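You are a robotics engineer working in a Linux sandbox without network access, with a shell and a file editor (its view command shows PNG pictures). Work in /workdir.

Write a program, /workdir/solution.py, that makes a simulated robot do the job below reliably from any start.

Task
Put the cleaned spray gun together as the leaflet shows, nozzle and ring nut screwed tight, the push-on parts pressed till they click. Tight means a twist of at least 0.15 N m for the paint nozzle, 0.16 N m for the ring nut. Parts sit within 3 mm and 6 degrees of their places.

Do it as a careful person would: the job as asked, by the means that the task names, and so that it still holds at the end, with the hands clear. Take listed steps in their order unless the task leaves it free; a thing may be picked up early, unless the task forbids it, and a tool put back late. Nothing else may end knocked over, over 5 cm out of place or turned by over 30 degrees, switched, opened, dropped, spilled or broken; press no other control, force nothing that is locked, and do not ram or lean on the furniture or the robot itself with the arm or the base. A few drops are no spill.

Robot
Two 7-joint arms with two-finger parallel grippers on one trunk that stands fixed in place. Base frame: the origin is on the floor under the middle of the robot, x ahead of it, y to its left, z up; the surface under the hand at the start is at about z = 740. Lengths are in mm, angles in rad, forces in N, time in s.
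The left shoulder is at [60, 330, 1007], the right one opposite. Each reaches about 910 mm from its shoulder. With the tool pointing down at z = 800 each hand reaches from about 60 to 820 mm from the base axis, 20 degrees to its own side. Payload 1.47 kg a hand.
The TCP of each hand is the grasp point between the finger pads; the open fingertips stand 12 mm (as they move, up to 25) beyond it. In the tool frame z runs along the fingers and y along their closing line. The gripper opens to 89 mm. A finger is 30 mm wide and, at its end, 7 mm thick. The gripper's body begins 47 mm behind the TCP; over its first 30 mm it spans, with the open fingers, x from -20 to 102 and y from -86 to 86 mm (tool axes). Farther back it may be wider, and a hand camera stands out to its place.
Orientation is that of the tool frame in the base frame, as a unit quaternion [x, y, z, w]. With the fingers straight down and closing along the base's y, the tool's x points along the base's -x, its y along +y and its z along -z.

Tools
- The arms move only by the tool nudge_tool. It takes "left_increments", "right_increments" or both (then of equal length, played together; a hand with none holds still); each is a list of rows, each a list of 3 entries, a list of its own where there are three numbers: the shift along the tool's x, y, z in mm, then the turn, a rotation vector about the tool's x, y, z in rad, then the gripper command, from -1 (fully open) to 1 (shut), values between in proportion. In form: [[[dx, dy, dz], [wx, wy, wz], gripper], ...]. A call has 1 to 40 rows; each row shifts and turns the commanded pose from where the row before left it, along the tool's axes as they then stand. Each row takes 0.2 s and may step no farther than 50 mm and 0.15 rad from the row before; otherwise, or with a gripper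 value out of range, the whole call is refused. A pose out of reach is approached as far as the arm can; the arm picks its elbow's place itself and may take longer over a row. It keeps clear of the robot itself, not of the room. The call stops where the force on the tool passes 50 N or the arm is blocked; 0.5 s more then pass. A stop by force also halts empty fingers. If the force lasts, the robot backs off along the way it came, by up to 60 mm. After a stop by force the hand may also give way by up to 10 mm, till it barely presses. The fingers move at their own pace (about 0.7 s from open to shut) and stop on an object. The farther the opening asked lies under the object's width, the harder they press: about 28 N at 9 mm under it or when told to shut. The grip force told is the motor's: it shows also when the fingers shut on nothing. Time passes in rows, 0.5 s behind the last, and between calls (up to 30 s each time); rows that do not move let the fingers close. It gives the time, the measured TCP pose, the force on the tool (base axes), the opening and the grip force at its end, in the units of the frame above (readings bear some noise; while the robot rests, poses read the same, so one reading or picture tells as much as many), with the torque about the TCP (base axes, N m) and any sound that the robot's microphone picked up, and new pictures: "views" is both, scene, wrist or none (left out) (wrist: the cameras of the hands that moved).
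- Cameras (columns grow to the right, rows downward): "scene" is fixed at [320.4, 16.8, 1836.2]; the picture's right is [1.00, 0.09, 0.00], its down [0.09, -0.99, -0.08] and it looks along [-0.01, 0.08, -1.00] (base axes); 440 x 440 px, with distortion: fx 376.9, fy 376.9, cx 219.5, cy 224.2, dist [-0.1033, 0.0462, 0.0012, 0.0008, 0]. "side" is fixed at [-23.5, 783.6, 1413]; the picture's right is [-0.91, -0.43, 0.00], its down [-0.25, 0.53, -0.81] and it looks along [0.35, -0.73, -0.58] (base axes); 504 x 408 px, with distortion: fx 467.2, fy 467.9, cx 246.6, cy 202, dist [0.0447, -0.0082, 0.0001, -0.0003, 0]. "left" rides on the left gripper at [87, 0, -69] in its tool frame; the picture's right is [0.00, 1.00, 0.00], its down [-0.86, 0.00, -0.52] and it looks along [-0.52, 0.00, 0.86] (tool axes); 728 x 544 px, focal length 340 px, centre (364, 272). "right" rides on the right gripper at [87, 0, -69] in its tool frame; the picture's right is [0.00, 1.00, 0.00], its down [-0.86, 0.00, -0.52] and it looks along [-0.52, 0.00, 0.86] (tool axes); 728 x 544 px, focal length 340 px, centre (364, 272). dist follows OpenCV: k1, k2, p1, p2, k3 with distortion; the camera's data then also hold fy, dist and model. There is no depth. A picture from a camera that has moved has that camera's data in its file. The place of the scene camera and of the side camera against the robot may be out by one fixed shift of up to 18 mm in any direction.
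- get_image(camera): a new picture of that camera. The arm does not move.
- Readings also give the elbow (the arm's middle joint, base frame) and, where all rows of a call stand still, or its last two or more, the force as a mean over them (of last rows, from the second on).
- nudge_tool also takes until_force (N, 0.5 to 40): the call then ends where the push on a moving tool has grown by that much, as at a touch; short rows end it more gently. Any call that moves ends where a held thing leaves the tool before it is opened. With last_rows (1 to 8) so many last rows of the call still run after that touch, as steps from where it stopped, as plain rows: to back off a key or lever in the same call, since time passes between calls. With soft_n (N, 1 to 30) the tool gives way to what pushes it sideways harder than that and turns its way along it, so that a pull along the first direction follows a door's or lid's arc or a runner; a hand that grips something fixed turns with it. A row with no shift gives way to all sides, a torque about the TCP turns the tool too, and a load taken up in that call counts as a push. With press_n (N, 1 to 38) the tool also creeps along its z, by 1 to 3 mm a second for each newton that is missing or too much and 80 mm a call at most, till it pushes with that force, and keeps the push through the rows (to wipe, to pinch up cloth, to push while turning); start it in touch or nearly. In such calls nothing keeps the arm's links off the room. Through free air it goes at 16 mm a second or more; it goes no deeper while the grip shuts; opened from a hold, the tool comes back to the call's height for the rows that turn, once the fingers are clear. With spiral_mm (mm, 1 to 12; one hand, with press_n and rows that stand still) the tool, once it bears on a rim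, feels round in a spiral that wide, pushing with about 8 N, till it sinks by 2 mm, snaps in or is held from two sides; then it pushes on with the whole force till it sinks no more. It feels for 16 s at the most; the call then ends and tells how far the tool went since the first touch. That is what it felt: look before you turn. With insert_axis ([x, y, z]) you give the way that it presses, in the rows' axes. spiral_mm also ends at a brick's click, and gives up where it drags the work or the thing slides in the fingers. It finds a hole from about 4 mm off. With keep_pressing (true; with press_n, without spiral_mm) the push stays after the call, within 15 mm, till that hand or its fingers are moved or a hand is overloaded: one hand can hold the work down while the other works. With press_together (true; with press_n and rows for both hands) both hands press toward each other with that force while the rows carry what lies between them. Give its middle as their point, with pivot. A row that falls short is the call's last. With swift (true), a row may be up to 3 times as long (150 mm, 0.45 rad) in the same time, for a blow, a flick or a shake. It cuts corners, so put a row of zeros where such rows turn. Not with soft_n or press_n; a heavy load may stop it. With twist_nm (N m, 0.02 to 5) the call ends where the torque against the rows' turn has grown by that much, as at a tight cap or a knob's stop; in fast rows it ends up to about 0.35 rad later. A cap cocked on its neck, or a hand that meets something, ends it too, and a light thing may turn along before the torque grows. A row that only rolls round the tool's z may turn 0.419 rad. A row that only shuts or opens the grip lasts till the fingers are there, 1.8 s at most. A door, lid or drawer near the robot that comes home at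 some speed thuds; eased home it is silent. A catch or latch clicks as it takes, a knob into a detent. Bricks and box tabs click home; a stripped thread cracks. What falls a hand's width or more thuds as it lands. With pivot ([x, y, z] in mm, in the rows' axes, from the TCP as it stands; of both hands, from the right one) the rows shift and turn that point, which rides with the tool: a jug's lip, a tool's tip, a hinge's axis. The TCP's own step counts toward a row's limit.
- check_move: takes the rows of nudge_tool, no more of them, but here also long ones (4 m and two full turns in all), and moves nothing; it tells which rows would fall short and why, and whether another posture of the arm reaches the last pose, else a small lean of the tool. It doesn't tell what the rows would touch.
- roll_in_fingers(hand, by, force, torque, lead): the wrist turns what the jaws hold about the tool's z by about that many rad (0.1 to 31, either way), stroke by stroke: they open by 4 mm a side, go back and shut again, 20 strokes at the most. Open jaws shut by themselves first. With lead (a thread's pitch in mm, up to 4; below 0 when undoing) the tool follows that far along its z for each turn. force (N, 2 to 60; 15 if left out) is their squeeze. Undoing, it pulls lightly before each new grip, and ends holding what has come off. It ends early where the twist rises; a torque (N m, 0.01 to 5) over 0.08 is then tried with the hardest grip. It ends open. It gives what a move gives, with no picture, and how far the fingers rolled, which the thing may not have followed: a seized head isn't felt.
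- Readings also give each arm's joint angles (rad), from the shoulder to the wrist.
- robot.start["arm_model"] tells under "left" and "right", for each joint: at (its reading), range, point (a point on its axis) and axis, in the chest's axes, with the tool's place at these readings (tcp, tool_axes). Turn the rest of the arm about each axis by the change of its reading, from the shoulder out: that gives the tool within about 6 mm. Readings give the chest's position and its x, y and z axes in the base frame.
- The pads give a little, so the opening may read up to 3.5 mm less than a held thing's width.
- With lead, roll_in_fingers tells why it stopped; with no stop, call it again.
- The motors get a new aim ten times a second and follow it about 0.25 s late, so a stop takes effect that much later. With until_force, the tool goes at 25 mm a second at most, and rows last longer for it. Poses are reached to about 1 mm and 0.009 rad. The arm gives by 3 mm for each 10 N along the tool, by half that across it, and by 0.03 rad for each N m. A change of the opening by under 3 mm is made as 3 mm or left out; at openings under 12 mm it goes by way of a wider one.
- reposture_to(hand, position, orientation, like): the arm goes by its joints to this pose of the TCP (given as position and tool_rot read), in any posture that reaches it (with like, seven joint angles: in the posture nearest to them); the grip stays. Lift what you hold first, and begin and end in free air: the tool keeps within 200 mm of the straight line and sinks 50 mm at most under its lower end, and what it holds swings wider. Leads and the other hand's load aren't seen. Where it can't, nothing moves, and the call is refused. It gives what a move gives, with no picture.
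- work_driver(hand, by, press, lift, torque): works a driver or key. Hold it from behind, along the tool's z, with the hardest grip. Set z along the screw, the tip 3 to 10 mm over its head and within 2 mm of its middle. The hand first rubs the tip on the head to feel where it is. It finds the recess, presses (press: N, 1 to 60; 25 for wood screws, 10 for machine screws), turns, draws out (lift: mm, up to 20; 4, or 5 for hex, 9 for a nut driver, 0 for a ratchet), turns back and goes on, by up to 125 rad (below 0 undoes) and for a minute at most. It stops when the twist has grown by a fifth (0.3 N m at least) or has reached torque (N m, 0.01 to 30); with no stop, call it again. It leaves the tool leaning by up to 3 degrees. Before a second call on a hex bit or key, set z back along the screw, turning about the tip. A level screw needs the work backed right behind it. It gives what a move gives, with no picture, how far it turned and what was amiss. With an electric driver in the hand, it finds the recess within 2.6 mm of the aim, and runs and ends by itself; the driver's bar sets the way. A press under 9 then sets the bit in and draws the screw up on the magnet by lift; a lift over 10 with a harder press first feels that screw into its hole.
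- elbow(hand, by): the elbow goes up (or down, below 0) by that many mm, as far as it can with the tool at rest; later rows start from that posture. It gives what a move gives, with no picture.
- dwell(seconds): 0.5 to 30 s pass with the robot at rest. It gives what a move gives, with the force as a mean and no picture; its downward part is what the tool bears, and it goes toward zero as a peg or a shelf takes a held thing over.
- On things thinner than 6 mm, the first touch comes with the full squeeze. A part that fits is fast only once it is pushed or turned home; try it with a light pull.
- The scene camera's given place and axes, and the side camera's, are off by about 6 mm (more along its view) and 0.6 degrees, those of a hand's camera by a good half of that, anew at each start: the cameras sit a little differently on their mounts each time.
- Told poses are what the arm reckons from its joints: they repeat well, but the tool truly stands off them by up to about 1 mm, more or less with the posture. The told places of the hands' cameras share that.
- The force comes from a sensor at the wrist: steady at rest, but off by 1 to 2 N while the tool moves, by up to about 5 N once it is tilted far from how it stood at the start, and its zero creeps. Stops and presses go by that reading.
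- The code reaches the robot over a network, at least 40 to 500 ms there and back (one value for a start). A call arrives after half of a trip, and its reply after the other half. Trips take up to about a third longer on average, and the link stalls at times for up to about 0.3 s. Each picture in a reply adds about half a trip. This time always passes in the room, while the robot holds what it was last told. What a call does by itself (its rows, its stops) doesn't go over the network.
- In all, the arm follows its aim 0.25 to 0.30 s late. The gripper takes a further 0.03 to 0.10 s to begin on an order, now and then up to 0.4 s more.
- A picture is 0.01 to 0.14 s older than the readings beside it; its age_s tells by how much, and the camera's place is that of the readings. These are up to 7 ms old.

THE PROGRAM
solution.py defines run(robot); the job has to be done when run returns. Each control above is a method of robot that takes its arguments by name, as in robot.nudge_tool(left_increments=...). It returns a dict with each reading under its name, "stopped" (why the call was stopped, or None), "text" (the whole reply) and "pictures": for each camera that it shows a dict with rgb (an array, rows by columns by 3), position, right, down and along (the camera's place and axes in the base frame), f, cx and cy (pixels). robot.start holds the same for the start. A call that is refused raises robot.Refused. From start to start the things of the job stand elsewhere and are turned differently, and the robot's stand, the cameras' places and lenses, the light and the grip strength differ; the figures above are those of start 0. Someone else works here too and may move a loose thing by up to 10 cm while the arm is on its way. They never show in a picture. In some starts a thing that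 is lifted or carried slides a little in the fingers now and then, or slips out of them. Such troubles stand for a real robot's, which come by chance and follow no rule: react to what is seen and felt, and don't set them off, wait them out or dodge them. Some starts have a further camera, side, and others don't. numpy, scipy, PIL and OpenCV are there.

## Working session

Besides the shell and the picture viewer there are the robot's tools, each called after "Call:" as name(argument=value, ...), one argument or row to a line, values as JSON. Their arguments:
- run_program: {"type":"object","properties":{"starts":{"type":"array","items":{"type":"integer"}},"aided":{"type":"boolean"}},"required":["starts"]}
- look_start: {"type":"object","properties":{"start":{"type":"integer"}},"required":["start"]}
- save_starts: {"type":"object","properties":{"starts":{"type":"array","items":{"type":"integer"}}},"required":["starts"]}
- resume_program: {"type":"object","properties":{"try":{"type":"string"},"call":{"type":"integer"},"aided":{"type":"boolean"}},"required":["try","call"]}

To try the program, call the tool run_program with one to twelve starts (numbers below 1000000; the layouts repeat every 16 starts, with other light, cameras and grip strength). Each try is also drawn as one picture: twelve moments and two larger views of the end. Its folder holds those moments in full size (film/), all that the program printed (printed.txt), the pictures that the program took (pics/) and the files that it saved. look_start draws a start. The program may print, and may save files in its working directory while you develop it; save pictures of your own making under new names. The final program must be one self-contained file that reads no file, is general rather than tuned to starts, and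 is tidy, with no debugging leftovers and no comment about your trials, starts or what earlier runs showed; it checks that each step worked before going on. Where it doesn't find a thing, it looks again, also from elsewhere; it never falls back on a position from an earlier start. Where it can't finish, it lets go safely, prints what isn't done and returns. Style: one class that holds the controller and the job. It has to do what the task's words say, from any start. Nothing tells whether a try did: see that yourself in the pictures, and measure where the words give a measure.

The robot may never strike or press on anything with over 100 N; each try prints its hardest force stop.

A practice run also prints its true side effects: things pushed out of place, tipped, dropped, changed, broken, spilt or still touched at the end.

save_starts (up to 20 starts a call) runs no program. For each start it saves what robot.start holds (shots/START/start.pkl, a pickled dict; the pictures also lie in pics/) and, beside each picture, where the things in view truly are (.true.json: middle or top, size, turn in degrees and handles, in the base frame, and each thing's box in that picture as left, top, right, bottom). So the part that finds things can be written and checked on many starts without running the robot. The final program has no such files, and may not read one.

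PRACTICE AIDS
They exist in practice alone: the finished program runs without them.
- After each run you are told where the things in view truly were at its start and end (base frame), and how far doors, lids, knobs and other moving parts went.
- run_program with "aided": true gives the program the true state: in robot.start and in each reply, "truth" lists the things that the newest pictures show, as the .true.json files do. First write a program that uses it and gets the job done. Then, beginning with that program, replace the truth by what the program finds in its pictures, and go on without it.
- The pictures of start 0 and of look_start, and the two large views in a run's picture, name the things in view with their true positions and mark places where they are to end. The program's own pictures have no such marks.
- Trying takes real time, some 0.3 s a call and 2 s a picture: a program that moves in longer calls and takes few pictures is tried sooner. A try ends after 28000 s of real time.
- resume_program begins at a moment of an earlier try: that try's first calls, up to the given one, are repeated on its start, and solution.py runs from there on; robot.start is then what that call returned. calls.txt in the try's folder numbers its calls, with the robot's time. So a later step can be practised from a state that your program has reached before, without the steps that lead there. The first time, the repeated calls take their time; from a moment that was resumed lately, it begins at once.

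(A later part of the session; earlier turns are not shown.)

```bash
cd /workdir; cat src/c_vision.py src/d_grasps.py
```

```text
# ---------------------------------------------------------------- pictures
# A view is a dict: the picture, the camera's pose, and what may hide things in it.

def told_pose(picture):
    axes = np.array([picture["right"], picture["down"], picture["along"]]).T
    return frame(picture["position"], Rotation.from_matrix(axes).as_rotvec())


def make_view(picture, offset, mount, correction, width):
    rgb = np.asarray(picture["rgb"], np.float32)
    soft = cv2.GaussianBlur(rgb, (0, 0), 1.0)
    gx, gy = cv2.Sobel(soft, -1, 1, 0) / 8, cv2.Sobel(soft, -1, 0, 1) / 8
    power = (gx * gx + gy * gy).sum(2)
    floor = 0.1 + 2 * np.sqrt(np.percentile(power, 25)) + 0.02 * norm(cv2.GaussianBlur(rgb, (0, 0), 2), axis=2)
    lines = np.dstack([(gx * gx - gy * gy).sum(2), 2 * (gx * gy).sum(2)]) / (np.sqrt(power) + floor)[..., None] ** 2
    told = shifted(told_pose(picture), offset)
    tool = told @ inv(mount)
    return dict(rgb=cv2.GaussianBlur(rgb, (0, 0), 0.6), lines=np.float32(lines), floor=np.float32(floor),
                told=told, pose=told @ correction, tool=tool, fingers=placed(fingers(width, 0.7), tool),
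                f=picture["f"], centre=np.array([picture["cx"], picture["cy"]]) - 0.5)


def project(view, points):
    """Pixels and depths of points."""
    local = (points - view["pose"][:3, 3]) @ view["pose"][:3, :3]
    return local[..., :2] / np.maximum(local[..., 2:], 1.0) * view["f"] + view["centre"], local[..., 2]


def sample(image, pixels):
    flat = pixels.reshape(-1, pixels.shape[-2], 2).astype(np.float32)
    values = cv2.remap(image, flat[..., 0], flat[..., 1], cv2.INTER_LINEAR, borderMode=cv2.BORDER_CONSTANT)
    return values.reshape(pixels.shape[:-1] + image.shape[2:])


def in_sight(view, points, cover=(), border=5):
    pixels, depth = project(view, points)
    size = np.array(view["rgb"].shape[1::-1])
    inside = (pixels > border).all(1) & (pixels < size - border).all(1) & (depth > 20)
    inside[inside] = ~hidden(view["fingers"] + list(cover), points[inside], view["pose"][:3, 3])
    return inside


def outline(view, shape, cover=(), spacing=2.5):
    """The visible edges of a placed shape: points, pixels, normals in the picture and weights."""
    eye = view["pose"][:3, 3]
    points, tangents, contour = edges(shape, eye, spacing * norm(shape[0][1][:3, 3] - eye) / view["f"])
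    keep = in_sight(view, points, cover)
    points, tangents, contour = points[keep], tangents[keep], contour[keep]
    pixels, depth = project(view, points)
    along = (project(view, points + 0.1 * tangents)[0] - pixels) * (10 * depth / view["f"])[:, None]
    length = np.maximum(norm(along, axis=1), 1e-9)
    normals = np.stack([along[:, 1], -along[:, 0]], 1) / length[:, None]
    return points, pixels, normals, np.minimum(length, 1) * np.where(contour, 1.0, 0.4)


def agreement(view, pixels, normals, weights):
    """How well the picture's edges run along the given ones, from -1 to 1."""
    wanted = np.stack([normals[:, 0] ** 2 - normals[:, 1] ** 2, 2 * normals[:, 0] * normals[:, 1]], 1)
    return (sample(view["lines"], pixels) * wanted).sum(-1) @ weights / (weights.sum() + 2)


def best_shift(view, pixels, normals, weights, reach):
    """The shift of an outline, in pixels, that suits the picture best, and the agreement there."""
    steps = np.arange(-reach, reach + 1, 1.0 if reach < 12 else 1.5)
    shifts = np.stack(np.meshgrid(steps, steps), -1).reshape(-1, 2)
    scores = agreement(view, pixels + shifts[:, None], normals, weights)
    return shifts[scores.argmax()], scores.max()


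def nearest_edges(view, pixels, normals, reach):
    """For each outline pixel, the offset of the picture's edge along its normal and how clear that edge is."""
    offsets = np.arange(-reach - 1, reach + 1.01, 0.25)
    across = pixels[:, None] + offsets[:, None] * normals[:, None]
    along = normals[:, None, ::-1] * (1, -1)
    colours = sum(sample(view["rgb"], across + k * along) for k in (-1, 0, 1)) / 3
    slope = norm(colours[:, 6:] - colours[:, :-6], axis=2)
    before, here, after, offsets = slope[:, :-2], slope[:, 1:-1], slope[:, 2:], offsets[4:-4]
    merit = ((here > before) & (here >= after)) * np.sqrt(here) * np.exp(-0.5 * (offsets / (0.6 * reach)) ** 2)
    best = np.arange(len(pixels)), merit.argmax(1)
    bend = np.minimum(before[best] - 2 * here[best] + after[best], -1e-6)
    offset = offsets[best[1]] + 0.25 * np.clip(0.5 * (before[best] - after[best]) / bend, -1, 1)
    return offset, np.clip(here[best] / sample(view["floor"], pixels) / 5 - 0.25, 0, 1) * (merit[best] > 0)


def fit(shape, pose, views, leeway, cover=(), reaches=(4, 3, 2, 1.5, 1.5), axes=np.eye(3), expected=None):
    """Move a shape's pose till its edges lie on those in the views.

    leeway: how far, along and about the axes, the pose may plausibly lie from the expected one (mm, rad).
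    """
    expected = pose if expected is None else expected
    middle = np.mean([apply(at, bounds(kind, figures).mean(0)) for kind, at, figures in shape[:1]], 0)
    stiffness = 1 / np.array(leeway, float) ** 2
    for reach in reaches:
        centre = apply(pose, middle)
        rows, misses, weights = [], [], []
        for view in views:
            points, pixels, normals, weight = outline(view, placed(shape, pose), cover)
            if len(points) < 8:
                continue
            offset, clearness = nearest_edges(view, pixels, normals, reach)
            camera = view["pose"][:3, :3]
            depth = project(view, points)[1][:, None]
            pull = (view["f"] * normals @ camera[:, :2].T
                    - np.outer(((pixels - view["centre"]) * normals).sum(1), camera[:, 2])) / depth
            rows.append(np.hstack([pull @ axes, np.cross(points - centre, pull) @ axes]))
            misses.append(offset)
            weights.append(weight * clearness)
        if not rows:
            break
        rows, misses, weights = np.vstack(rows), np.concatenate(misses), np.concatenate(weights)
        gone = np.concatenate([(centre - apply(expected, middle)) @ axes, turn_of(pose @ inv(expected)) @ axes])
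        change = np.zeros(6)
        for _ in range(5):
            trust = weights / (1 + ((misses - rows @ change) / (0.3 * reach)) ** 2) / (0.5 + 0.5 * reach)
            change = np.linalg.solve(rows.T @ (rows * trust[:, None]) + np.diag(stiffness),
                                     rows.T @ (trust * misses) - stiffness * gone)
        pose = frame(centre + axes @ change[:3], axes @ change[3:]) @ shifted(pose, -centre)
    return pose


def support(shape, pose, views, cover=()):
    """The agreement of a placed shape with the views, and how much outline that rests on."""
    total = amount = 0.0
    for view in views:
        _, pixels, normals, weights = outline(view, placed(shape, pose), cover)
        if len(pixels):
            total += agreement(view, pixels, normals, weights) * weights.sum()
            amount += weights.sum()
    return total / max(amount, 1e-9), amount


def slide(shape, pose, view, reach, plane=UP, cover=()):
    """Slide a shape, square to a direction, to where its outline suits the view best."""
    points, pixels, normals, weights = outline(view, placed(shape, pose), cover, 4.0)
    if len(points) < 6:
        return pose, -1.0
    shift, score = best_shift(view, pixels, normals, weights, reach)
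    centre, eye = points.mean(0), view["pose"][:3, 3]
    ray = view["pose"][:3, :3] @ np.append((project(view, centre)[0] + shift - view["centre"]) / view["f"], 1)
    return shifted(pose, eye + ray * ((centre - eye) @ plane) / (ray @ plane) - centre), score


def stand_on_table(shape, guesses, view):
    """The pose on the table, near one of the guesses, that suits a view from above best, and its support."""
    fits = []
    for pose, _ in sorted((slide(shape, guess, view, 30) for guess in guesses), key=lambda item: -item[1])[:4]:
        pose = slide(shape, pose, view, 8)[0]
        pose = fit(shape, pose, [view], (20, 20, 3, 0.01, 0.01, 0.3), reaches=(6, 6, 4, 3, 2))
        fits.append((pose, support(shape, pose, [view])[0]))
    return max(fits, key=lambda item: item[1], default=(None, 0.0))


def sweep(shape, pose, views, reach, cover=()):
    """Slide a shape along the table to where its outline suits all the views best."""
    steps = np.arange(-reach, reach + 0.1, 1.25)
    offsets = np.stack(np.meshgrid(steps, steps, 0), -1).reshape(-1, 3)
    total, amount = np.zeros(len(offsets)), 1e-9
    for view in views:
        points, pixels, normals, weights = outline(view, placed(shape, pose), cover, 4.0)
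        if len(points):
            shifts = project(view, points.mean(0) + offsets)[0] - project(view, points.mean(0))[0]
            total += agreement(view, pixels + shifts[:, None], normals, weights) * weights.sum()
            amount += weights.sum()
    return shifted(pose, offsets[total.argmax()]), total.max() / amount


def onto_level(view, pixels, height):
    """Where the rays through the pixels meet a level plane."""
    rays = np.concatenate([(pixels - view["centre"]) / view["f"], np.ones(np.shape(pixels)[:-1] + (1,))], -1)
    rays, eye = rays @ view["pose"][:3, :3].T, view["pose"][:3, 3]
    return eye + rays * (height - eye[2]) / np.minimum(rays[..., 2:], -1e-3)


def tints(view, grey):
    """The picture as hue, saturation, brightness and contrast, against the table's grey."""
    hue, saturation, brightness = cv2.split(cv2.cvtColor(view["rgb"] / grey, cv2.COLOR_RGB2HSV))
    pale = brightness * (saturation < 0.25)
    detail = cv2.morphologyEx(brightness, cv2.MORPH_TOPHAT, np.ones((15, 15))) * (pale > 0.6)
    contrast = cv2.dilate(np.maximum(detail, pale - 1.1), np.ones((3, 3)))
    return np.dstack([(hue + 60) % 360 - 60, saturation, brightness, contrast])


def tinted(view, tint, pixels):
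    """Which of the pixels have a colour."""
    low, high = np.transpose(tint)
    columns, rows = np.clip(np.round(pixels).astype(int), 0, np.array(view["rgb"].shape[1::-1]) - 1).T
    values = view["tints"][rows, columns]
    return ((values >= low) & (values <= high)).all(1)


def overlap(name, pose, views, cover):
    """How well a part's silhouette coincides with the patch of its colour, from 0 to 1."""
    shape, both, either = placed(PARTS[name].shape, pose), 0, 1
    for view in views:
        corners, eye = project(view, apply(pose, skin(name)))[0], view["pose"][:3, 3]
        spans = [np.linspace(low - 8, high + 8, 30) for low, high in zip(corners.min(0), corners.max(0))]
        pixels = np.stack(np.meshgrid(*spans), -1).reshape(-1, 2)
        pixels = pixels[in_sight(view, onto_level(view, pixels, middle_of(name, pose)[2]), cover)]
        inside, coloured = hidden(shape, onto_level(view, pixels, TABLE_HEIGHT - 5), eye), tinted(view, TINTS[name], pixels)
        both, either = both + (inside & coloured).sum(), either + (inside | coloured).sum()
    return both / either


def colour_share(name, pose, views, cover):
    """How much of a part that is in sight has its colour, from 0 to 1."""
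    points, tint = apply(pose, skin(name))[::3], PALE if TINTS[name] is GREY else TINTS[name]
    found = [tinted(view, tint, project(view, points[in_sight(view, points, cover)])[0]) for view in views]
    return sum(map(np.sum, found)) / (sum(map(len, found)) + 1)


def askew(name, seat, views):
    """The poses, tilted over its seat, that put most of a part on its colour."""
    middle = frame(length_of(name) / 2 * UP)
    points, found = skin(name)[::len(skin(name)) // 70], []
    for tilt, slope in product(radians(np.arange(7, 64, 7)), circle(24)):
        pose = seat @ middle @ frame(turn=tilt * np.cross(UP, slope)) @ inv(middle)
        offsets = [aside * slope + up * UP for aside in (-4, -2, 0, 2, 4, 6) for up in range(2, 32, 2)] @ seat[:3, :3].T
        moved = (apply(pose, points) + offsets[:, None]).reshape(-1, 3)
        shares = sum(tinted(view, TINTS[name], project(view, moved)[0]).reshape(len(offsets), -1).mean(1) for view in views)
        found.append((shares.max(), shifted(pose, offsets[shares.argmax()])))
    return [pose for _, pose in sorted(found, key=lambda item: -item[0])[:5]]


def horns_found(pose, views):
    """The air cap's pose, turned about its axis to where the views show its horns."""
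    return max(spun(pose, 10)[:18], key=lambda turned_pose: support(PARTS[CAP].shape[1:], turned_pose, views)[0])


def right_way_round(name, pose, last, views):
    """The pose, reversed if the part's dark band is at the other end.

    A part whose ends look alike is taken to be upright, to lie much as it last did, or to have toppled over.
    """
    poses = pose, reversed_pose(name, pose)
    if name in ENDS_ALIKE:
        away = (middle_of(name, pose) - middle_of(name, last)) * (1, 1, 0)
        return poses[int(pose[:3, 2] @ (3 * UP + 2 * last[:3, 2] + away / (norm(away) + 10)) < 0)]
    if name not in DARK_BAND:
        return pose
    bands = np.array([apply(way, DARK_BAND[name] * UP) for way in poses])
    shade = np.zeros(2)
    for view in views:
        if in_sight(view, bands).all():
            sight = view["pose"][:3, 3] - bands
            sight -= np.outer(sight @ pose[:3, 2], pose[:3, 2])
            facing = bands + sight / norm(sight, axis=1)[:, None] * PARTS[name].width / 2
            shade += sample(view["rgb"], project(view, facing)[0])[:, 1]
    return poses[shade.argmin()]


def teal_spots(view):
    """The places on the table under the two largest patches of the gun's colour."""
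    red, green, blue = view["rgb"].transpose(2, 0, 1)
    teal = ((green > 1.4 * red + 8) & (blue > 1.3 * red + 8) & (green > 0.75 * blue)).astype(np.uint8)
    _, _, stats, centres = cv2.connectedComponentsWithStats(cv2.dilate(teal, np.ones((5, 5), np.uint8)))
    largest = 1 + np.argsort(-stats[1:, cv2.CC_STAT_AREA])[:2]
    return onto_level(view, centres[largest], TABLE_HEIGHT + 70) - 70 * UP


def peaks(shares, blur, span, least):
    """Flat indices of the highest peaks in an array that reach a share of the very highest."""
    shares = gaussian_filter(shares, blur, mode="mirror")
    found = np.flatnonzero((shares == maximum_filter(shares, span)) & (shares > max(0.004, least * shares.max())))
    return found[np.argsort(-shares.ravel()[found])[:8]]


def hand_eye(sightings, gun):
    """The camera's correction and the gun's pose that best explain (told camera, gun as seen) pairs."""
    middle = frame((0, 0, 110))

    def misses(x):
        errors = [inv(gun @ frame(x[6:9], x[9:]) @ middle) @ told @ frame(x[:3], x[3:6]) @ seen @ middle
                  for told, seen in sightings]
        return np.concatenate([np.append(error[:3, 3], 120 * turn_of(error)) for error in errors]
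                              + [0.05 * x[:3], 20 * x[3:6]])

    x = least_squares(misses, np.zeros(12), loss="soft_l1", f_scale=0.3, x_scale=([1] * 3 + [0.01] * 3) * 2).x
    found = gun @ frame(x[6:9], x[9:]) @ middle
    return frame(x[:3], x[3:6]), frame(found[:3, 3], turn_of(found) * UP) @ inv(middle)


# ---------------------------------------------------------------- ways for a part to lie and to be held

@lru_cache(None)
def attitudes(name):
    """Poses about its middle in which a part may lie: on either end, propped up, or on its side."""
    ends = [0] if name in ENDS_ALIKE else [0, np.pi]
    turns = [frame(turn=tilt) @ frame(turn=(end, 0, 0)) for end in ends
             for tilt in ((0, 0, 0), (0.3, 0, 0), (-0.3, 0, 0), (0, 0.3, 0), (0, -0.3, 0))]
    if radius_of(name) > length_of(name):
        turns += [frame(turn=tilt * way) for tilt in (0.7, 1.1) for way in circle(12)]
    step = 7.5 if name == TUBE else 15
    dips = {"paint nozzle": (0, 0.45), "valve stem": (-0.15, 0.2)}.get(name, (0,))
    turns += [frame(turn=yaw * UP) @ frame(turn=(np.pi / 2 + dip, 0, 0))
              for yaw in radians(np.arange(0, 180 * len(ends), step)) for dip in dips]
    return [turn @ frame(-length_of(name) / 2 * UP) for turn in turns]


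@lru_cache(None)
def holds(name, slant):
    """Poses of a part in the tool frame, its axis slanted towards the camera, firmest first.

    Gives the poses, their firmness (1 is full) and whether the fingers stay over the part's ledge.
    """
    if name == GASKET:    # by its faces, with the camera to either side, or slantwise by its wall
        by_faces = slant in (0, 180)
        pose = (frame(turn=radians(slant) * UP) @ PINCH if by_faces
                else frame((-15, 0, fingertip(8)), (0, -radians(slant), 0)) @ inv(WALL))
        return pose[None], np.ones(1), np.array([by_faces])
    part = PARTS[name]
    sin, cos = np.sin(radians(slant)), np.cos(radians(slant))
    middle = np.mean(part.zone)
    along = np.linspace(*part.zone, 25) - middle
    length = part.zone[1] - part.zone[0]
    across, depth = [grid.reshape(-1, 1) for grid in np.meshgrid(np.arange(-18.0, 19), np.arange(-12, 16.1, 0.5))]
    inside = np.clip(np.minimum(15 - abs(across + along * sin), depth + along * cos - 0.5), 0, 3) / 3
    firmness = np.minimum(inside.mean(1) * length / min(length, 9), 1)
    offside = abs(((across + along * sin) * inside).sum(1)) / np.maximum(inside.sum(1), 1e-9)
    merit = firmness + 0.1 * inside.mean(1) - 0.002 * offside - 0.0005 * depth[:, 0]
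    x, z = np.array([(x, 0) for x in range(-15, 16)] + [(x, z) for x in (-15, 15) for z in range(1, 60)]).T
    heights, sideways = middle + (x - across) * sin + (z - depth) * cos, (x - across) * cos - (z - depth) * sin
    over = ((heights >= part.ledge[0]) | (abs(sideways) > part.ledge[1])).all(1)
    order = [i for i in np.argsort(-merit) if firmness[i] > 0.2]
    poses = np.tile(frame(turn=(0, -radians(slant), 0)) @ frame((0, 0, middle), (np.pi, 0, 0)), (len(order), 1, 1))
    poses[:, 0, 3] += across[order, 0]
    poses[:, 2, 3] += fingertip(part.width) - depth[order, 0]
    return poses, firmness[order], over[order]


def firmest_hold(name, pose, slant, floor, direct):
    """Which of the holds is the firmest that keeps the fingers off the floor and, if direct, off the gun."""
    part = PARTS[name]
    poses, _, over = holds(name, slant)
    allowed = np.flatnonzero(over | (not direct))
    tips = np.vstack([fingertip_edges(part.width), fingertip_edges(part.width + 10)])
    tools = pose @ inv(poses[allowed])
    while len(allowed):
        gaps = distances(floor, apply(tools[0], tips), 2)
        if gaps.min() > 1.2:
            return allowed[0]
        still = distances(floor, apply(tools[0], tips[gaps.argmin()]) + tools[:, :3, 3] - tools[0, :3, 3], 2) > 1.2
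        still[0] = False
        allowed, tools = allowed[still], tools[still]
    return None


def spun(pose, step=15):
    """The pose turned about its own axis in steps, beginning with its y level."""
    level = np.cross(UP, pose[:3, 2]) if abs(pose[2, 2]) < 0.995 else np.array([0.0, 1.0, 0.0])
    first = np.arctan2(-level @ pose[:3, 0], level @ pose[:3, 1])
    return [pose @ frame(turn=(0, 0, first + spin)) for spin in radians(np.arange(0, 360, step))]


def lean_of(tool):
    return np.degrees(angle_between(tool[:3, 2], -UP))


def crowding(room):
    """The cost of passing this near to things."""
    return max(8 - room, 0) ** 2 / 6 if room > 1 else np.inf


def cheapest(options, true_cost):
    """Yield (cost, option) in order of true cost, which is worked out late and is never under the guessed one."""
    queue = [(guess, index, False, option) for index, (guess, option) in enumerate(options)]
    heapq.heapify(queue)
    while queue:
        cost, index, known, option = heapq.heappop(queue)
        if known:
            yield cost, option
            continue
        extra, option = true_cost(option)
        if extra < np.inf:
            heapq.heappush(queue, (cost + extra, index, True, option))
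```

```bash
cd /workdir; cat src/e_controller.py src/f_bench.py src/g_finding.py
```

```text
class Hold(NamedTuple):
    """A part in the fingers; poses are in the tool frame."""
    name: str
    pose: np.ndarray
    seen: np.ndarray    # as a picture alone gives it, less surely along the line of sight
    score: float        # how well that picture agreed


class Setback(Exception):
    """A step didn't work out."""


class Assembler:
    """Drives both arms and puts the spray gun together."""

    def __init__(self, robot):
        self.robot = robot
        self.reading = dict(robot.start)
        self.arm_model = robot.start["arm_model"]
        self.bias = {hand: np.zeros(3) for hand in HANDS}
        self.aim = {hand: self.tool(hand) for hand in HANDS}
        self.opening = {hand: OPEN for hand in HANDS}
        self.camera = {hand: MOUNT for hand in HANDS}
        self.correction = {hand: np.eye(4) for hand in HANDS}
        self.offset = {hand: np.zeros(3) for hand in HANDS}
        self.grey = {hand: np.float32([128, 128, 128]) for hand in HANDS}
        self.parked = set()
        self.hand = "left"      # the hand at work
        self.hold = None
        self.tries = 0          # how often the part may yet be offered to the gun in this hold
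        self.clicked = self.laid_down = False
        self.gun = None
        self.leaflet = []
        self.loose = {}         # poses of the parts on the bench
        self.strayed = {}       # where the missing ones were last known
        self.doubted = []       # the parts that have seemed moved of late
        self.misses = []        # and the places at which the fingers have missed them
        self.failed = []        # hands and their poses that haven't worked for this part
        self.vain_searches = 0
        self.fitted = {}        # poses of the parts on the gun
        self.done = []

    # ------------------------------------------------------------ readings

    def call(self, name, **arguments):
        reply = getattr(self.robot, name)(**arguments)
        self.reading.update(reply)
        self.clicked |= any(sound in str(reply.get("heard")) for sound in ("snap", "click"))
        return reply

    def tool(self, hand):
        turn = Rotation.from_quat(self.reading[hand + "_tool_rot"]).as_rotvec()
        return frame(self.reading[hand + "_position"] + self.bias[hand], turn)

    def width(self, hand):
        return self.reading[hand + "_grip_width"]

    def force(self, hand):
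        return np.array(self.reading[hand + "_contact_force"])

    def look(self, hand):
        """A view from the hand's camera, whose pose also gives the best reading of the tool's."""
        picture = self.call("get_image", camera=hand)["pictures"][hand]
        view = make_view(picture, self.offset[hand], self.camera[hand], self.correction[hand], self.width(hand))
        view["tints"] = tints(view, self.grey[hand])
        self.aim[hand] = view["tool"]
        self.bias[hand] = view["tool"][:3, 3] - self.reading[hand + "_position"]
        return view

    # ------------------------------------------------------------ motion

    def wrist(self, hand, tool):
        """Where the wrist is, from the shoulder."""
        return apply(tool, (0, 0, -247)) - self.arm_model[hand]["point"][0] - self.reading["chest position"]

    def bearing(self, hand, tool):
        x, y, _ = self.wrist(hand, tool)
        return np.arctan2(y, x)

    def grip_command(self, hand):
        return float(np.clip(1 - 2 * self.opening[hand] / OPEN, -1, 1))

    def path(self, hand, waypoints, step, turn_step):
        """Poses through the waypoints, turning the way round that keeps the wrist off its stop."""
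        wrist = np.sign(self.arm_model[hand]["axis"][6][2]) * self.reading[hand + "_joint angles"][6]
        poses = [self.aim[hand]]
        for goal in waypoints:
            start = poses[-1]
            (lean0, azimuth0), (lean1, azimuth1) = lean_and_azimuth(start), lean_and_azimuth(goal)
            swept = wrap(self.bearing(hand, goal) - self.bearing(hand, start))
            turn = wrap(azimuth1 - azimuth0)
            if abs(turn) > 0.3:
                turn = wrap(wrist + turn - swept) - wrist + swept
            wrist += turn - swept
            shift = goal[:3, 3] - start[:3, 3]
            count = int(np.ceil(max(norm(shift) / step, (abs(turn) + norm(lean1 - lean0)) / turn_step, 0.5)))
            poses += [frame(start[:3, 3] + t * shift, lean0 + t * (lean1 - lean0))
                      @ pointing_down((0, 0, 0), azimuth0 + t * turn) for t in np.arange(1, count + 1) / count]
            if count > 2 and goal is not waypoints[-1]:
                poses.append(goal)
        return poses

    def rows(self, hand, poses):
        changes = [inv(a) @ b for a, b in zip(poses, poses[1:])]
        return [[change[:3, 3].tolist(), turn_of(change).tolist(), self.grip_command(hand)] for change in changes]

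    def reachable(self, hand, waypoints):
        rows = self.rows(hand, self.path(hand, waypoints, 150.0, 0.5))
        try:
            return "every row is in reach" in self.robot.check_move(**{hand + "_increments": rows})["text"]
        except self.robot.Refused:
            return False

    def move(self, hand, waypoints, step=45.0, **options):
        """Go through the waypoints; tells whether the hand got to the last."""
        self.parked.discard(hand)
        for _ in range(3):
            rows = self.rows(hand, self.path(hand, waypoints, step, 0.14))
            for first in range(0, len(rows), 40):
                reply = self.call("nudge_tool", **{hand + "_increments": rows[first:first + 40]}, **options)
                if reply["stopped"]:
                    break
            if self.hold or "left the tool" not in str(reply["stopped"]):
                break
            self.aim[hand] = self.tool(hand)
        goal, tool = waypoints[-1], self.tool(hand)
        miss = inv(goal) @ tool
        arrived = not reply["stopped"] and norm(miss[:3, 3]) < 6 and norm(turn_of(miss)) < 0.04
        self.aim[hand] = goal if arrived else tool
        return arrived

    def shift(self, hand, by):
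        """One step of the commanded pose, which the hand needn't follow; tells whether it ran to its end."""
        poses = self.aim[hand], shifted(self.aim[hand], by)
        stopped = self.call("nudge_tool", **{hand + "_increments": self.rows(hand, poses)})["stopped"]
        self.aim[hand] = self.tool(hand) if stopped else poses[1]
        return not stopped or not self.hold and "left the tool" in stopped

    def grip(self, hand, width):
        self.opening[hand] = width
        self.call("nudge_tool", **{hand + "_increments": self.rows(hand, [np.eye(4)] * 2)})
        return self.width(hand)

    def reposture(self, hand, position, lean=0.0):
        """Go by the joints to a pose high over the table, with the elbow up and the wrist mid-range."""
        goal = pointing_down(position, 0.0, lean)
        sense = np.sign(self.arm_model[hand]["axis"][0][2])
        like = [sense * self.bearing(hand, goal), -0.7, 0.0, 2.4, 0.0, 1.2, 0.0]
        self.call("reposture_to", hand=hand, position=list(map(float, position)), like=like,
                  orientation=Rotation.from_matrix(goal[:3, :3]).as_quat().tolist())
        self.aim[hand] = self.tool(hand)
        self.parked.discard(hand)

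    def park(self, hand):
        if hand not in self.parked:
            self.move(hand, [raised(self.aim[hand], 1070)])
            self.reposture(hand, (380, 420 if hand == "left" else -400, 1090))
            self.parked.add(hand)

    # ------------------------------------------------------------ the gun

    def find_gun(self, view):
        guesses = [frame(spot, yaw * UP) @ frame((0, y, 0)) for spot in teal_spots(view)
                   for yaw in radians([0, -15, 15, -30, 30]) for y in (-50, 0, 50)]
        return stand_on_table(GUN + GUN_REST, guesses, view)

    def find_leaflet(self, view):
        """Find the leaflet that stands behind the gun, to keep clear of it."""
        guesses = [self.gun @ frame((x, y, 0), yaw * UP) for x in (120, 180, 240) for y in range(-150, 101, 50)
                   for yaw in radians(np.arange(-24, 25, 4))]
        pose, score = stand_on_table(LEAFLET, guesses, view)
        self.leaflet = placed(LEAFLET_ROOM, pose) if score > 0.3 else []

    def calibrate(self, hand):
        """Look at the gun from round about, to learn where it stands and how the camera sits on its mount."""
        sightings, forward = [], []
        ahead = self.bearing(hand, pointing_down(self.gun[:3, 3], 0))
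        goals = [pointing_down(self.gun[:3, 3] + (0, y, 215), 0, LOOKING) for y in (-110, 110)]
        goals += [pointing_down(self.gun[:3, 3] + 195 * UP, ahead + azimuth, lean) @ frame((40 * lean, 0, 0)) for
                  azimuth, lean in radians([(0, 0), (60, 25), (120, 0), (120, 25), (-60, 25), (-120, 0), (-120, 25)])]
        for goal in goals:
            self.move(hand, [goal])
            view = self.look(hand)
            forward.append(self.bias[hand][2] / view["told"][2, 2])
            pose = slide(GUN, self.gun, view, 24, cover=placed(GUN_REST, self.gun))[0]
            pose = fit(GUN, pose, [view], (10, 10, 10, 0.03, 0.03, 0.03), placed(GUN_REST, pose),
                       (6, 4, 3, 2, 1.5, 1.5))
            if support(GUN, pose, [view], placed(GUN_REST, pose))[0] > 0.35:
                sightings.append((view["told"], inv(view["pose"]) @ pose))
        if len(sightings) < 4:
            raise Setback("the gun isn't seen clearly")
        self.camera[hand] = MOUNT @ frame(np.median(forward) * UP)
        self.correction[hand], gun = hand_eye(sightings, self.gun)
        return gun

    # ------------------------------------------------------------ finding the parts

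    def cover(self, without=None):
        """What may hide a part."""
        shape = placed(GUN + GUN_REST[1:] + HOLDERS, self.gun)
        for name, pose in {**self.loose, **self.fitted}.items():
            if name != without:
                shape += placed(PARTS[name].shape, pose)
        return shape

    def in_holder(self, name, pose):
        if name not in IN_HOLDER:
            return False
        home = self.gun @ IN_HOLDER[name]
        return norm(middle_of(name, home) - middle_of(name, pose)) < 8 and abs(pose[:3, 2] @ home[:3, 2]) > 0.97

    def over_its_seat(self, name, pose):
        x, y, height = apply(inv(self.gun @ PARTS[name].seat), middle_of(name, pose))
        return np.hypot(x, y) < 15 and height > -5

    def resting_poses(self, name, pose):
        """Yield poses near one in which a part may rest, each with the tilt that it leaves open."""
        middle, axis, floor = middle_of(name, pose), pose[:3, 2], packed(self.floor())

        def set_along(direction):
            return frame(middle, swing(axis, direction * np.sign(axis @ direction))) @ shifted(pose, -middle)

        if self.in_holder(name, pose):
            home = self.gun @ IN_HOLDER[name]
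            level = shifted(set_along(home[:3, 2]), (middle_of(name, home) - middle) * UP)
            yield level, 0.03 if name == GASKET else 0.005
            return
        for way, tilt in [(set_along(UP), 0.001)] * int(abs(axis[2]) > 0.8) + [(pose, 0.1)]:
            resting = lowered(name, way, floor)
            if abs(resting[2, 3] - way[2, 3]) < 7:
                yield resting, tilt
                if tilt < 0.1 and overhang(name, resting, floor)[0] > -3:
                    yield tipped(name, resting, floor), 0.04

    def locate(self, name, pose, views):
        """The pose of a part that lies about as given, and the views' support for it, less if it couldn't rest so."""
        shape, cover, floor = PARTS[name].shape, self.cover(name), packed(self.floor())
        if name == CAP:
            pose = horns_found(pose, views)
        pose = fit(shape, pose, views, (4, 4, 1, 0.1, 0.1, 0.15), cover, (4, 3, 2))
        found = []
        for resting, tilt in self.resting_poses(name, pose):
            resting = fit(shape, resting, views, (4, 4, 0.1, tilt, tilt, 0.1), cover, (3, 2, 1.5))
            doubt = 0.03 * (tilt == 0.1 and abs(resting[2, 2]) > 0.8)
            doubt += 0.12 * (not rests(name, resting, floor) and not self.in_holder(name, resting))
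            found.append((resting, support(shape, resting, views, cover)[0] - doubt))
        if not found:
            pose = fit(shape, pose, views, (4, 4, 4, 0.15, 0.15, 0.15), cover)
            found.append((pose, support(shape, pose, views, cover)[0] - 0.1))
        return max(found, key=lambda item: item[1])

    def spots(self, names, views):
        """For each part, the places on the bench at which the views agree best on its colour."""
        grid = np.stack(np.meshgrid(np.arange(-228, 350, 3.0), np.arange(-398, 560, 3.0), 16), -1)[:, :, 0]
        points = apply(self.gun, grid.reshape(-1, 3))
        cover = hull(self.cover(), 2) + placed(SCREWS + NEIGHBOURS, self.gun) + self.leaflet
        votes, voters = np.zeros((len(names), len(points))), np.full(len(points), 0.3)
        for view in views:
            weights = 1 - norm(points[:, :2] - view["pose"][:2, 3], axis=1) / 330
            near = np.flatnonzero(weights > 0)
            pixels = project(view, points[near])[0]
            seen = in_sight(view, onto_level(view, pixels, self.gun[2, 3] + 2), cover, 20)
            near, pixels = near[seen], pixels[seen]
            voters[near] += weights[near]
            votes[:, near] += weights[near] * [tinted(view, TINTS[name], pixels) for name in names]
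        found = {}
        for name, shares in zip(names, votes / voters):
            size = radius_of(name) + max(radius_of(name), length_of(name) / 2)
            least = 0.02 if TINTS[name] is GREY else 0.1
            found[name] = points[peaks(shares.reshape(grid.shape[:2]) ** 2, size / 9, 11, least)]
        return found

    def perches(self, name, views):
        """The places on the gun at which the views agree best on a part's colour."""
        grid = np.stack(np.meshgrid(np.arange(-80, 60, 4.0), np.arange(-190, 100, 4.0), np.arange(24, 190, 4.0)), -1)
        points = apply(self.gun, grid.reshape(-1, 3))
        gaps = distances(packed(self.obstacles(name)), points, 40)
        near = np.flatnonzero((gaps > 3) & (gaps < 40))
        votes, voters = np.zeros(len(points)), np.ones(len(points))
        for view in views:
            seen = near[in_sight(view, points[near], self.cover(name))]
            voters[seen] += 1
            votes[seen] += tinted(view, TINTS[name], project(view, points[seen])[0])
        return points[peaks((votes / voters).reshape(grid.shape[:3]) ** 4, 1.5, 7, 0.1)]

    def guesses(self, name, spot):
        """The poses in which a part may lie about a spot."""
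        floor = packed(self.floor())
        return [lowered(name, shifted(attitude, spot - apply(attitude, skin(name))[:, 2].min() * UP), floor)
                for attitude in attitudes(name)]

    def recognise(self, name, guesses, views):
        """How well the nearest views show a part near one of the guesses, in outline and colour, and its pose."""
        shape, middle = PARTS[name].shape, middle_of(name, guesses[0])
        cover = [solid for solid in self.cover(name) if distances(packed([solid]), middle[None], 110)[0] < 110]
        around = middle + surface([block((-12, -12, 12), (12, 12, 13))], 12)
        views = sorted(views, key=lambda view: norm(view["pose"][:2, 3] - middle[:2])
                       + 300 * (1 - in_sight(view, around, cover, 30).mean()))[:3]
        swept = [sweep(shape[:1], guess, views, 10 + max(length_of(name), 2 * radius_of(name)) / 8, cover) for guess in guesses]
        others, table = packed(self.obstacles(name)[len(hull(GUN[:4])):]), packed(placed(TABLE, self.gun))
        last = self.gun @ PARTS[name].seat if self.strayed[name] is None else self.strayed[name]
        found = [(0.0, guesses[0])]
        for guess, _ in sorted(swept, key=lambda item: -item[1])[:3] + swept[:1]:
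            pose, score = self.locate(name, guess, views)
            pose = right_way_round(name, pose, last, views)
            points = apply(pose, skin(name))
            seen, share = sum(in_sight(view, points, cover).mean() for view in views), overlap(name, pose, views, cover)
            borne = distances(table, middle_of(name, pose)[None] * (1, 1, 0) + (TABLE_HEIGHT - 20) * UP, 1)[0] < 0
            free = distances(others, points, 1).min() > -3
            if borne and free and seen > 0.5 and (share > 0.1 or TINTS[name] is GREY):
                found.append((score + share / 2 + 0.04 * (pose[2, 2] > 0.8), pose))
        return max(found, key=lambda item: item[0])

    def overlook(self, hand, point):
        """A view of the bench from high over a point, or as near to that as the arm and the leaflet allow."""
        x, y, _ = self.gun[:3, 3]
        eye = np.clip(point[0], 322, x + 190), np.clip(point[1], y - 330, y + 400), TABLE_HEIGHT + 320
        tool = pointing_down((0, 0, 0), 0, np.interp(eye[0], (322, 400), (0, LOOKING)))
        with suppress(Setback):
            self.travel(hand, shifted(tool, eye - (tool @ MOUNT)[:3, 3]))
        if self.opening[hand] < OPEN:
            self.grip(hand, OPEN)
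        view = self.look(hand)
        table = apply(self.gun, list(product(range(-220, 150, 12), range(-390, 440, 12), [0])))
        table = table[in_sight(view, table, placed(GUN + GUN_REST + MATS, self.gun))]
        self.grey[hand] = np.median(sample(view["rgb"], project(view, table)[0]), axis=0)
        view["tints"] = tints(view, self.grey[hand])
        return view

    def miss(self, name, pose):
        """Note that a part isn't where it was thought to be."""
        self.loose.pop(name, None)
        self.strayed[name] = pose
        self.misses.append((name, middle_of(name, pose)))
        self.failed.append((self.hand, self.tool(self.hand)))

    def times_missed(self, name, pose):
        return sum(other == name and norm(place - middle_of(name, pose)) < 12 for other, place in self.misses)

    def watch(self, view, point):
        """See that the loose parts round a point are still in their places."""
        moved = []
        for name, pose in self.loose.items():
            near = norm(middle_of(name, pose) - point) < 200
            if near and self.doubted.count(name) < 2:
                cover = self.cover(name)
                if in_sight(view, apply(pose, skin(name)), cover, 30).mean() > 0.6:
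                    score = slide(PARTS[name].shape, pose, view, 4, cover=cover)[1]
                    print('   watch', name, '%.2f' % score)
                    moved += [name] * int(score < (0.2 if name == "valve spring" else 0.26))
        if moved:
            self.strayed.update({name: self.loose.pop(name) for name in moved})
            self.doubted += moved
            self.search()
            raise Setback("something has been moved")

    def identify(self, views):
        """Find missing parts in some views; parts of one colour share out the places so that they suit best."""
        def candidate(name, guesses):
            score, pose = self.recognise(name, guesses, views)
            print('   candidate', name, '%.2f' % score, middle_of(name, pose) - self.gun[:3, 3], pose[:3, 2])
            return score - 0.08 * self.times_missed(name, pose), name, pose

        def merit(choice):
            places = [middle_of(name, pose) for _, name, pose in choice if pose is not None]
            return sum(score for score, _, _ in choice) - sum(norm(a - b) < 20 for a, b in combinations(places, 2))

        def accept(choice):
            for _, name, pose in sorted(choice, key=lambda item: item[0]):
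                if pose is not None:
                    self.loose[name] = pose
                    self.strayed.pop(name, None)

        unmoved = [candidate(name, [pose]) for name, pose in self.strayed.items() if pose is not None]
        unmoved += [candidate(name, [self.gun @ pose]) for name, pose in IN_HOLDER.items() if name in self.strayed]
        accept([item for item in unmoved if item[0] > 0.8])
        for grey in (False, True):
            names = [name for name in self.strayed if (TINTS[name] is GREY) == grey]
            spots = self.spots(names, views) if names else {}
            for tint in dict.fromkeys(TINTS[name] for name in names):
                options = [[(0.45, name, None)] + [item for item in unmoved if item[1] == name]
                           + [candidate(name, self.guesses(name, spot)) for spot in spots[name]]
                           for name in names if TINTS[name] == tint]
                accept(max(product(*options), key=merit))

    def lookouts(self):
        """Yield lists of points to look down from: round the last known places, then over the whole bench."""
        if all(pose is not None for pose in self.strayed.values()):
            yield [middle_of(name, pose) + offset for name, pose in self.strayed.items()
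                   for offset in ((80, 0, 0), (-50, 80, 0), (-50, -80, 0))]
        yield apply(self.gun, list(product((120, -110), (400, 250, 100, -80, -250), [0])))
        yield apply(self.gun, list(product((190, 10, -170), (330, 170, 10, -160, -330), [0])))

    def search(self):
        """Look for the missing parts, ever more widely."""
        for points in self.lookouts():
            if not self.strayed:
                return
            order = sorted(points, key=lambda point: point[1], reverse=self.hand == "left")
            self.identify([self.overlook("left" if point[1] > 120 else "right" if point[1] < -120 else self.hand, point)
                           for point in order])

    def search_gun(self, name):
        """Look for a part that has fallen on the gun and come to rest there."""
        views = [self.overlook(self.hand, point)
                 for point in apply(self.gun, [(80, -20, 0), (-50, -110, 0), (-50, 90, 0)])]
        views += self.views_round(self.hand, apply(self.gun, (0, 0, 100)))
        found = [(0.56, None)]
        for spot in self.perches(name, views):
            guesses = [shifted(attitude, spot - down * UP) for attitude in attitudes(name) for down in (0, 7, 14)]
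            score, pose = self.recognise(name, guesses, views)
            print('   perch', name, '%.2f' % score, middle_of(name, pose) - self.gun[:3, 3], pose[:3, 2])
            found.append((score - 0.08 * self.times_missed(name, pose), pose))
        return max(found, key=lambda item: item[0])[1]
```

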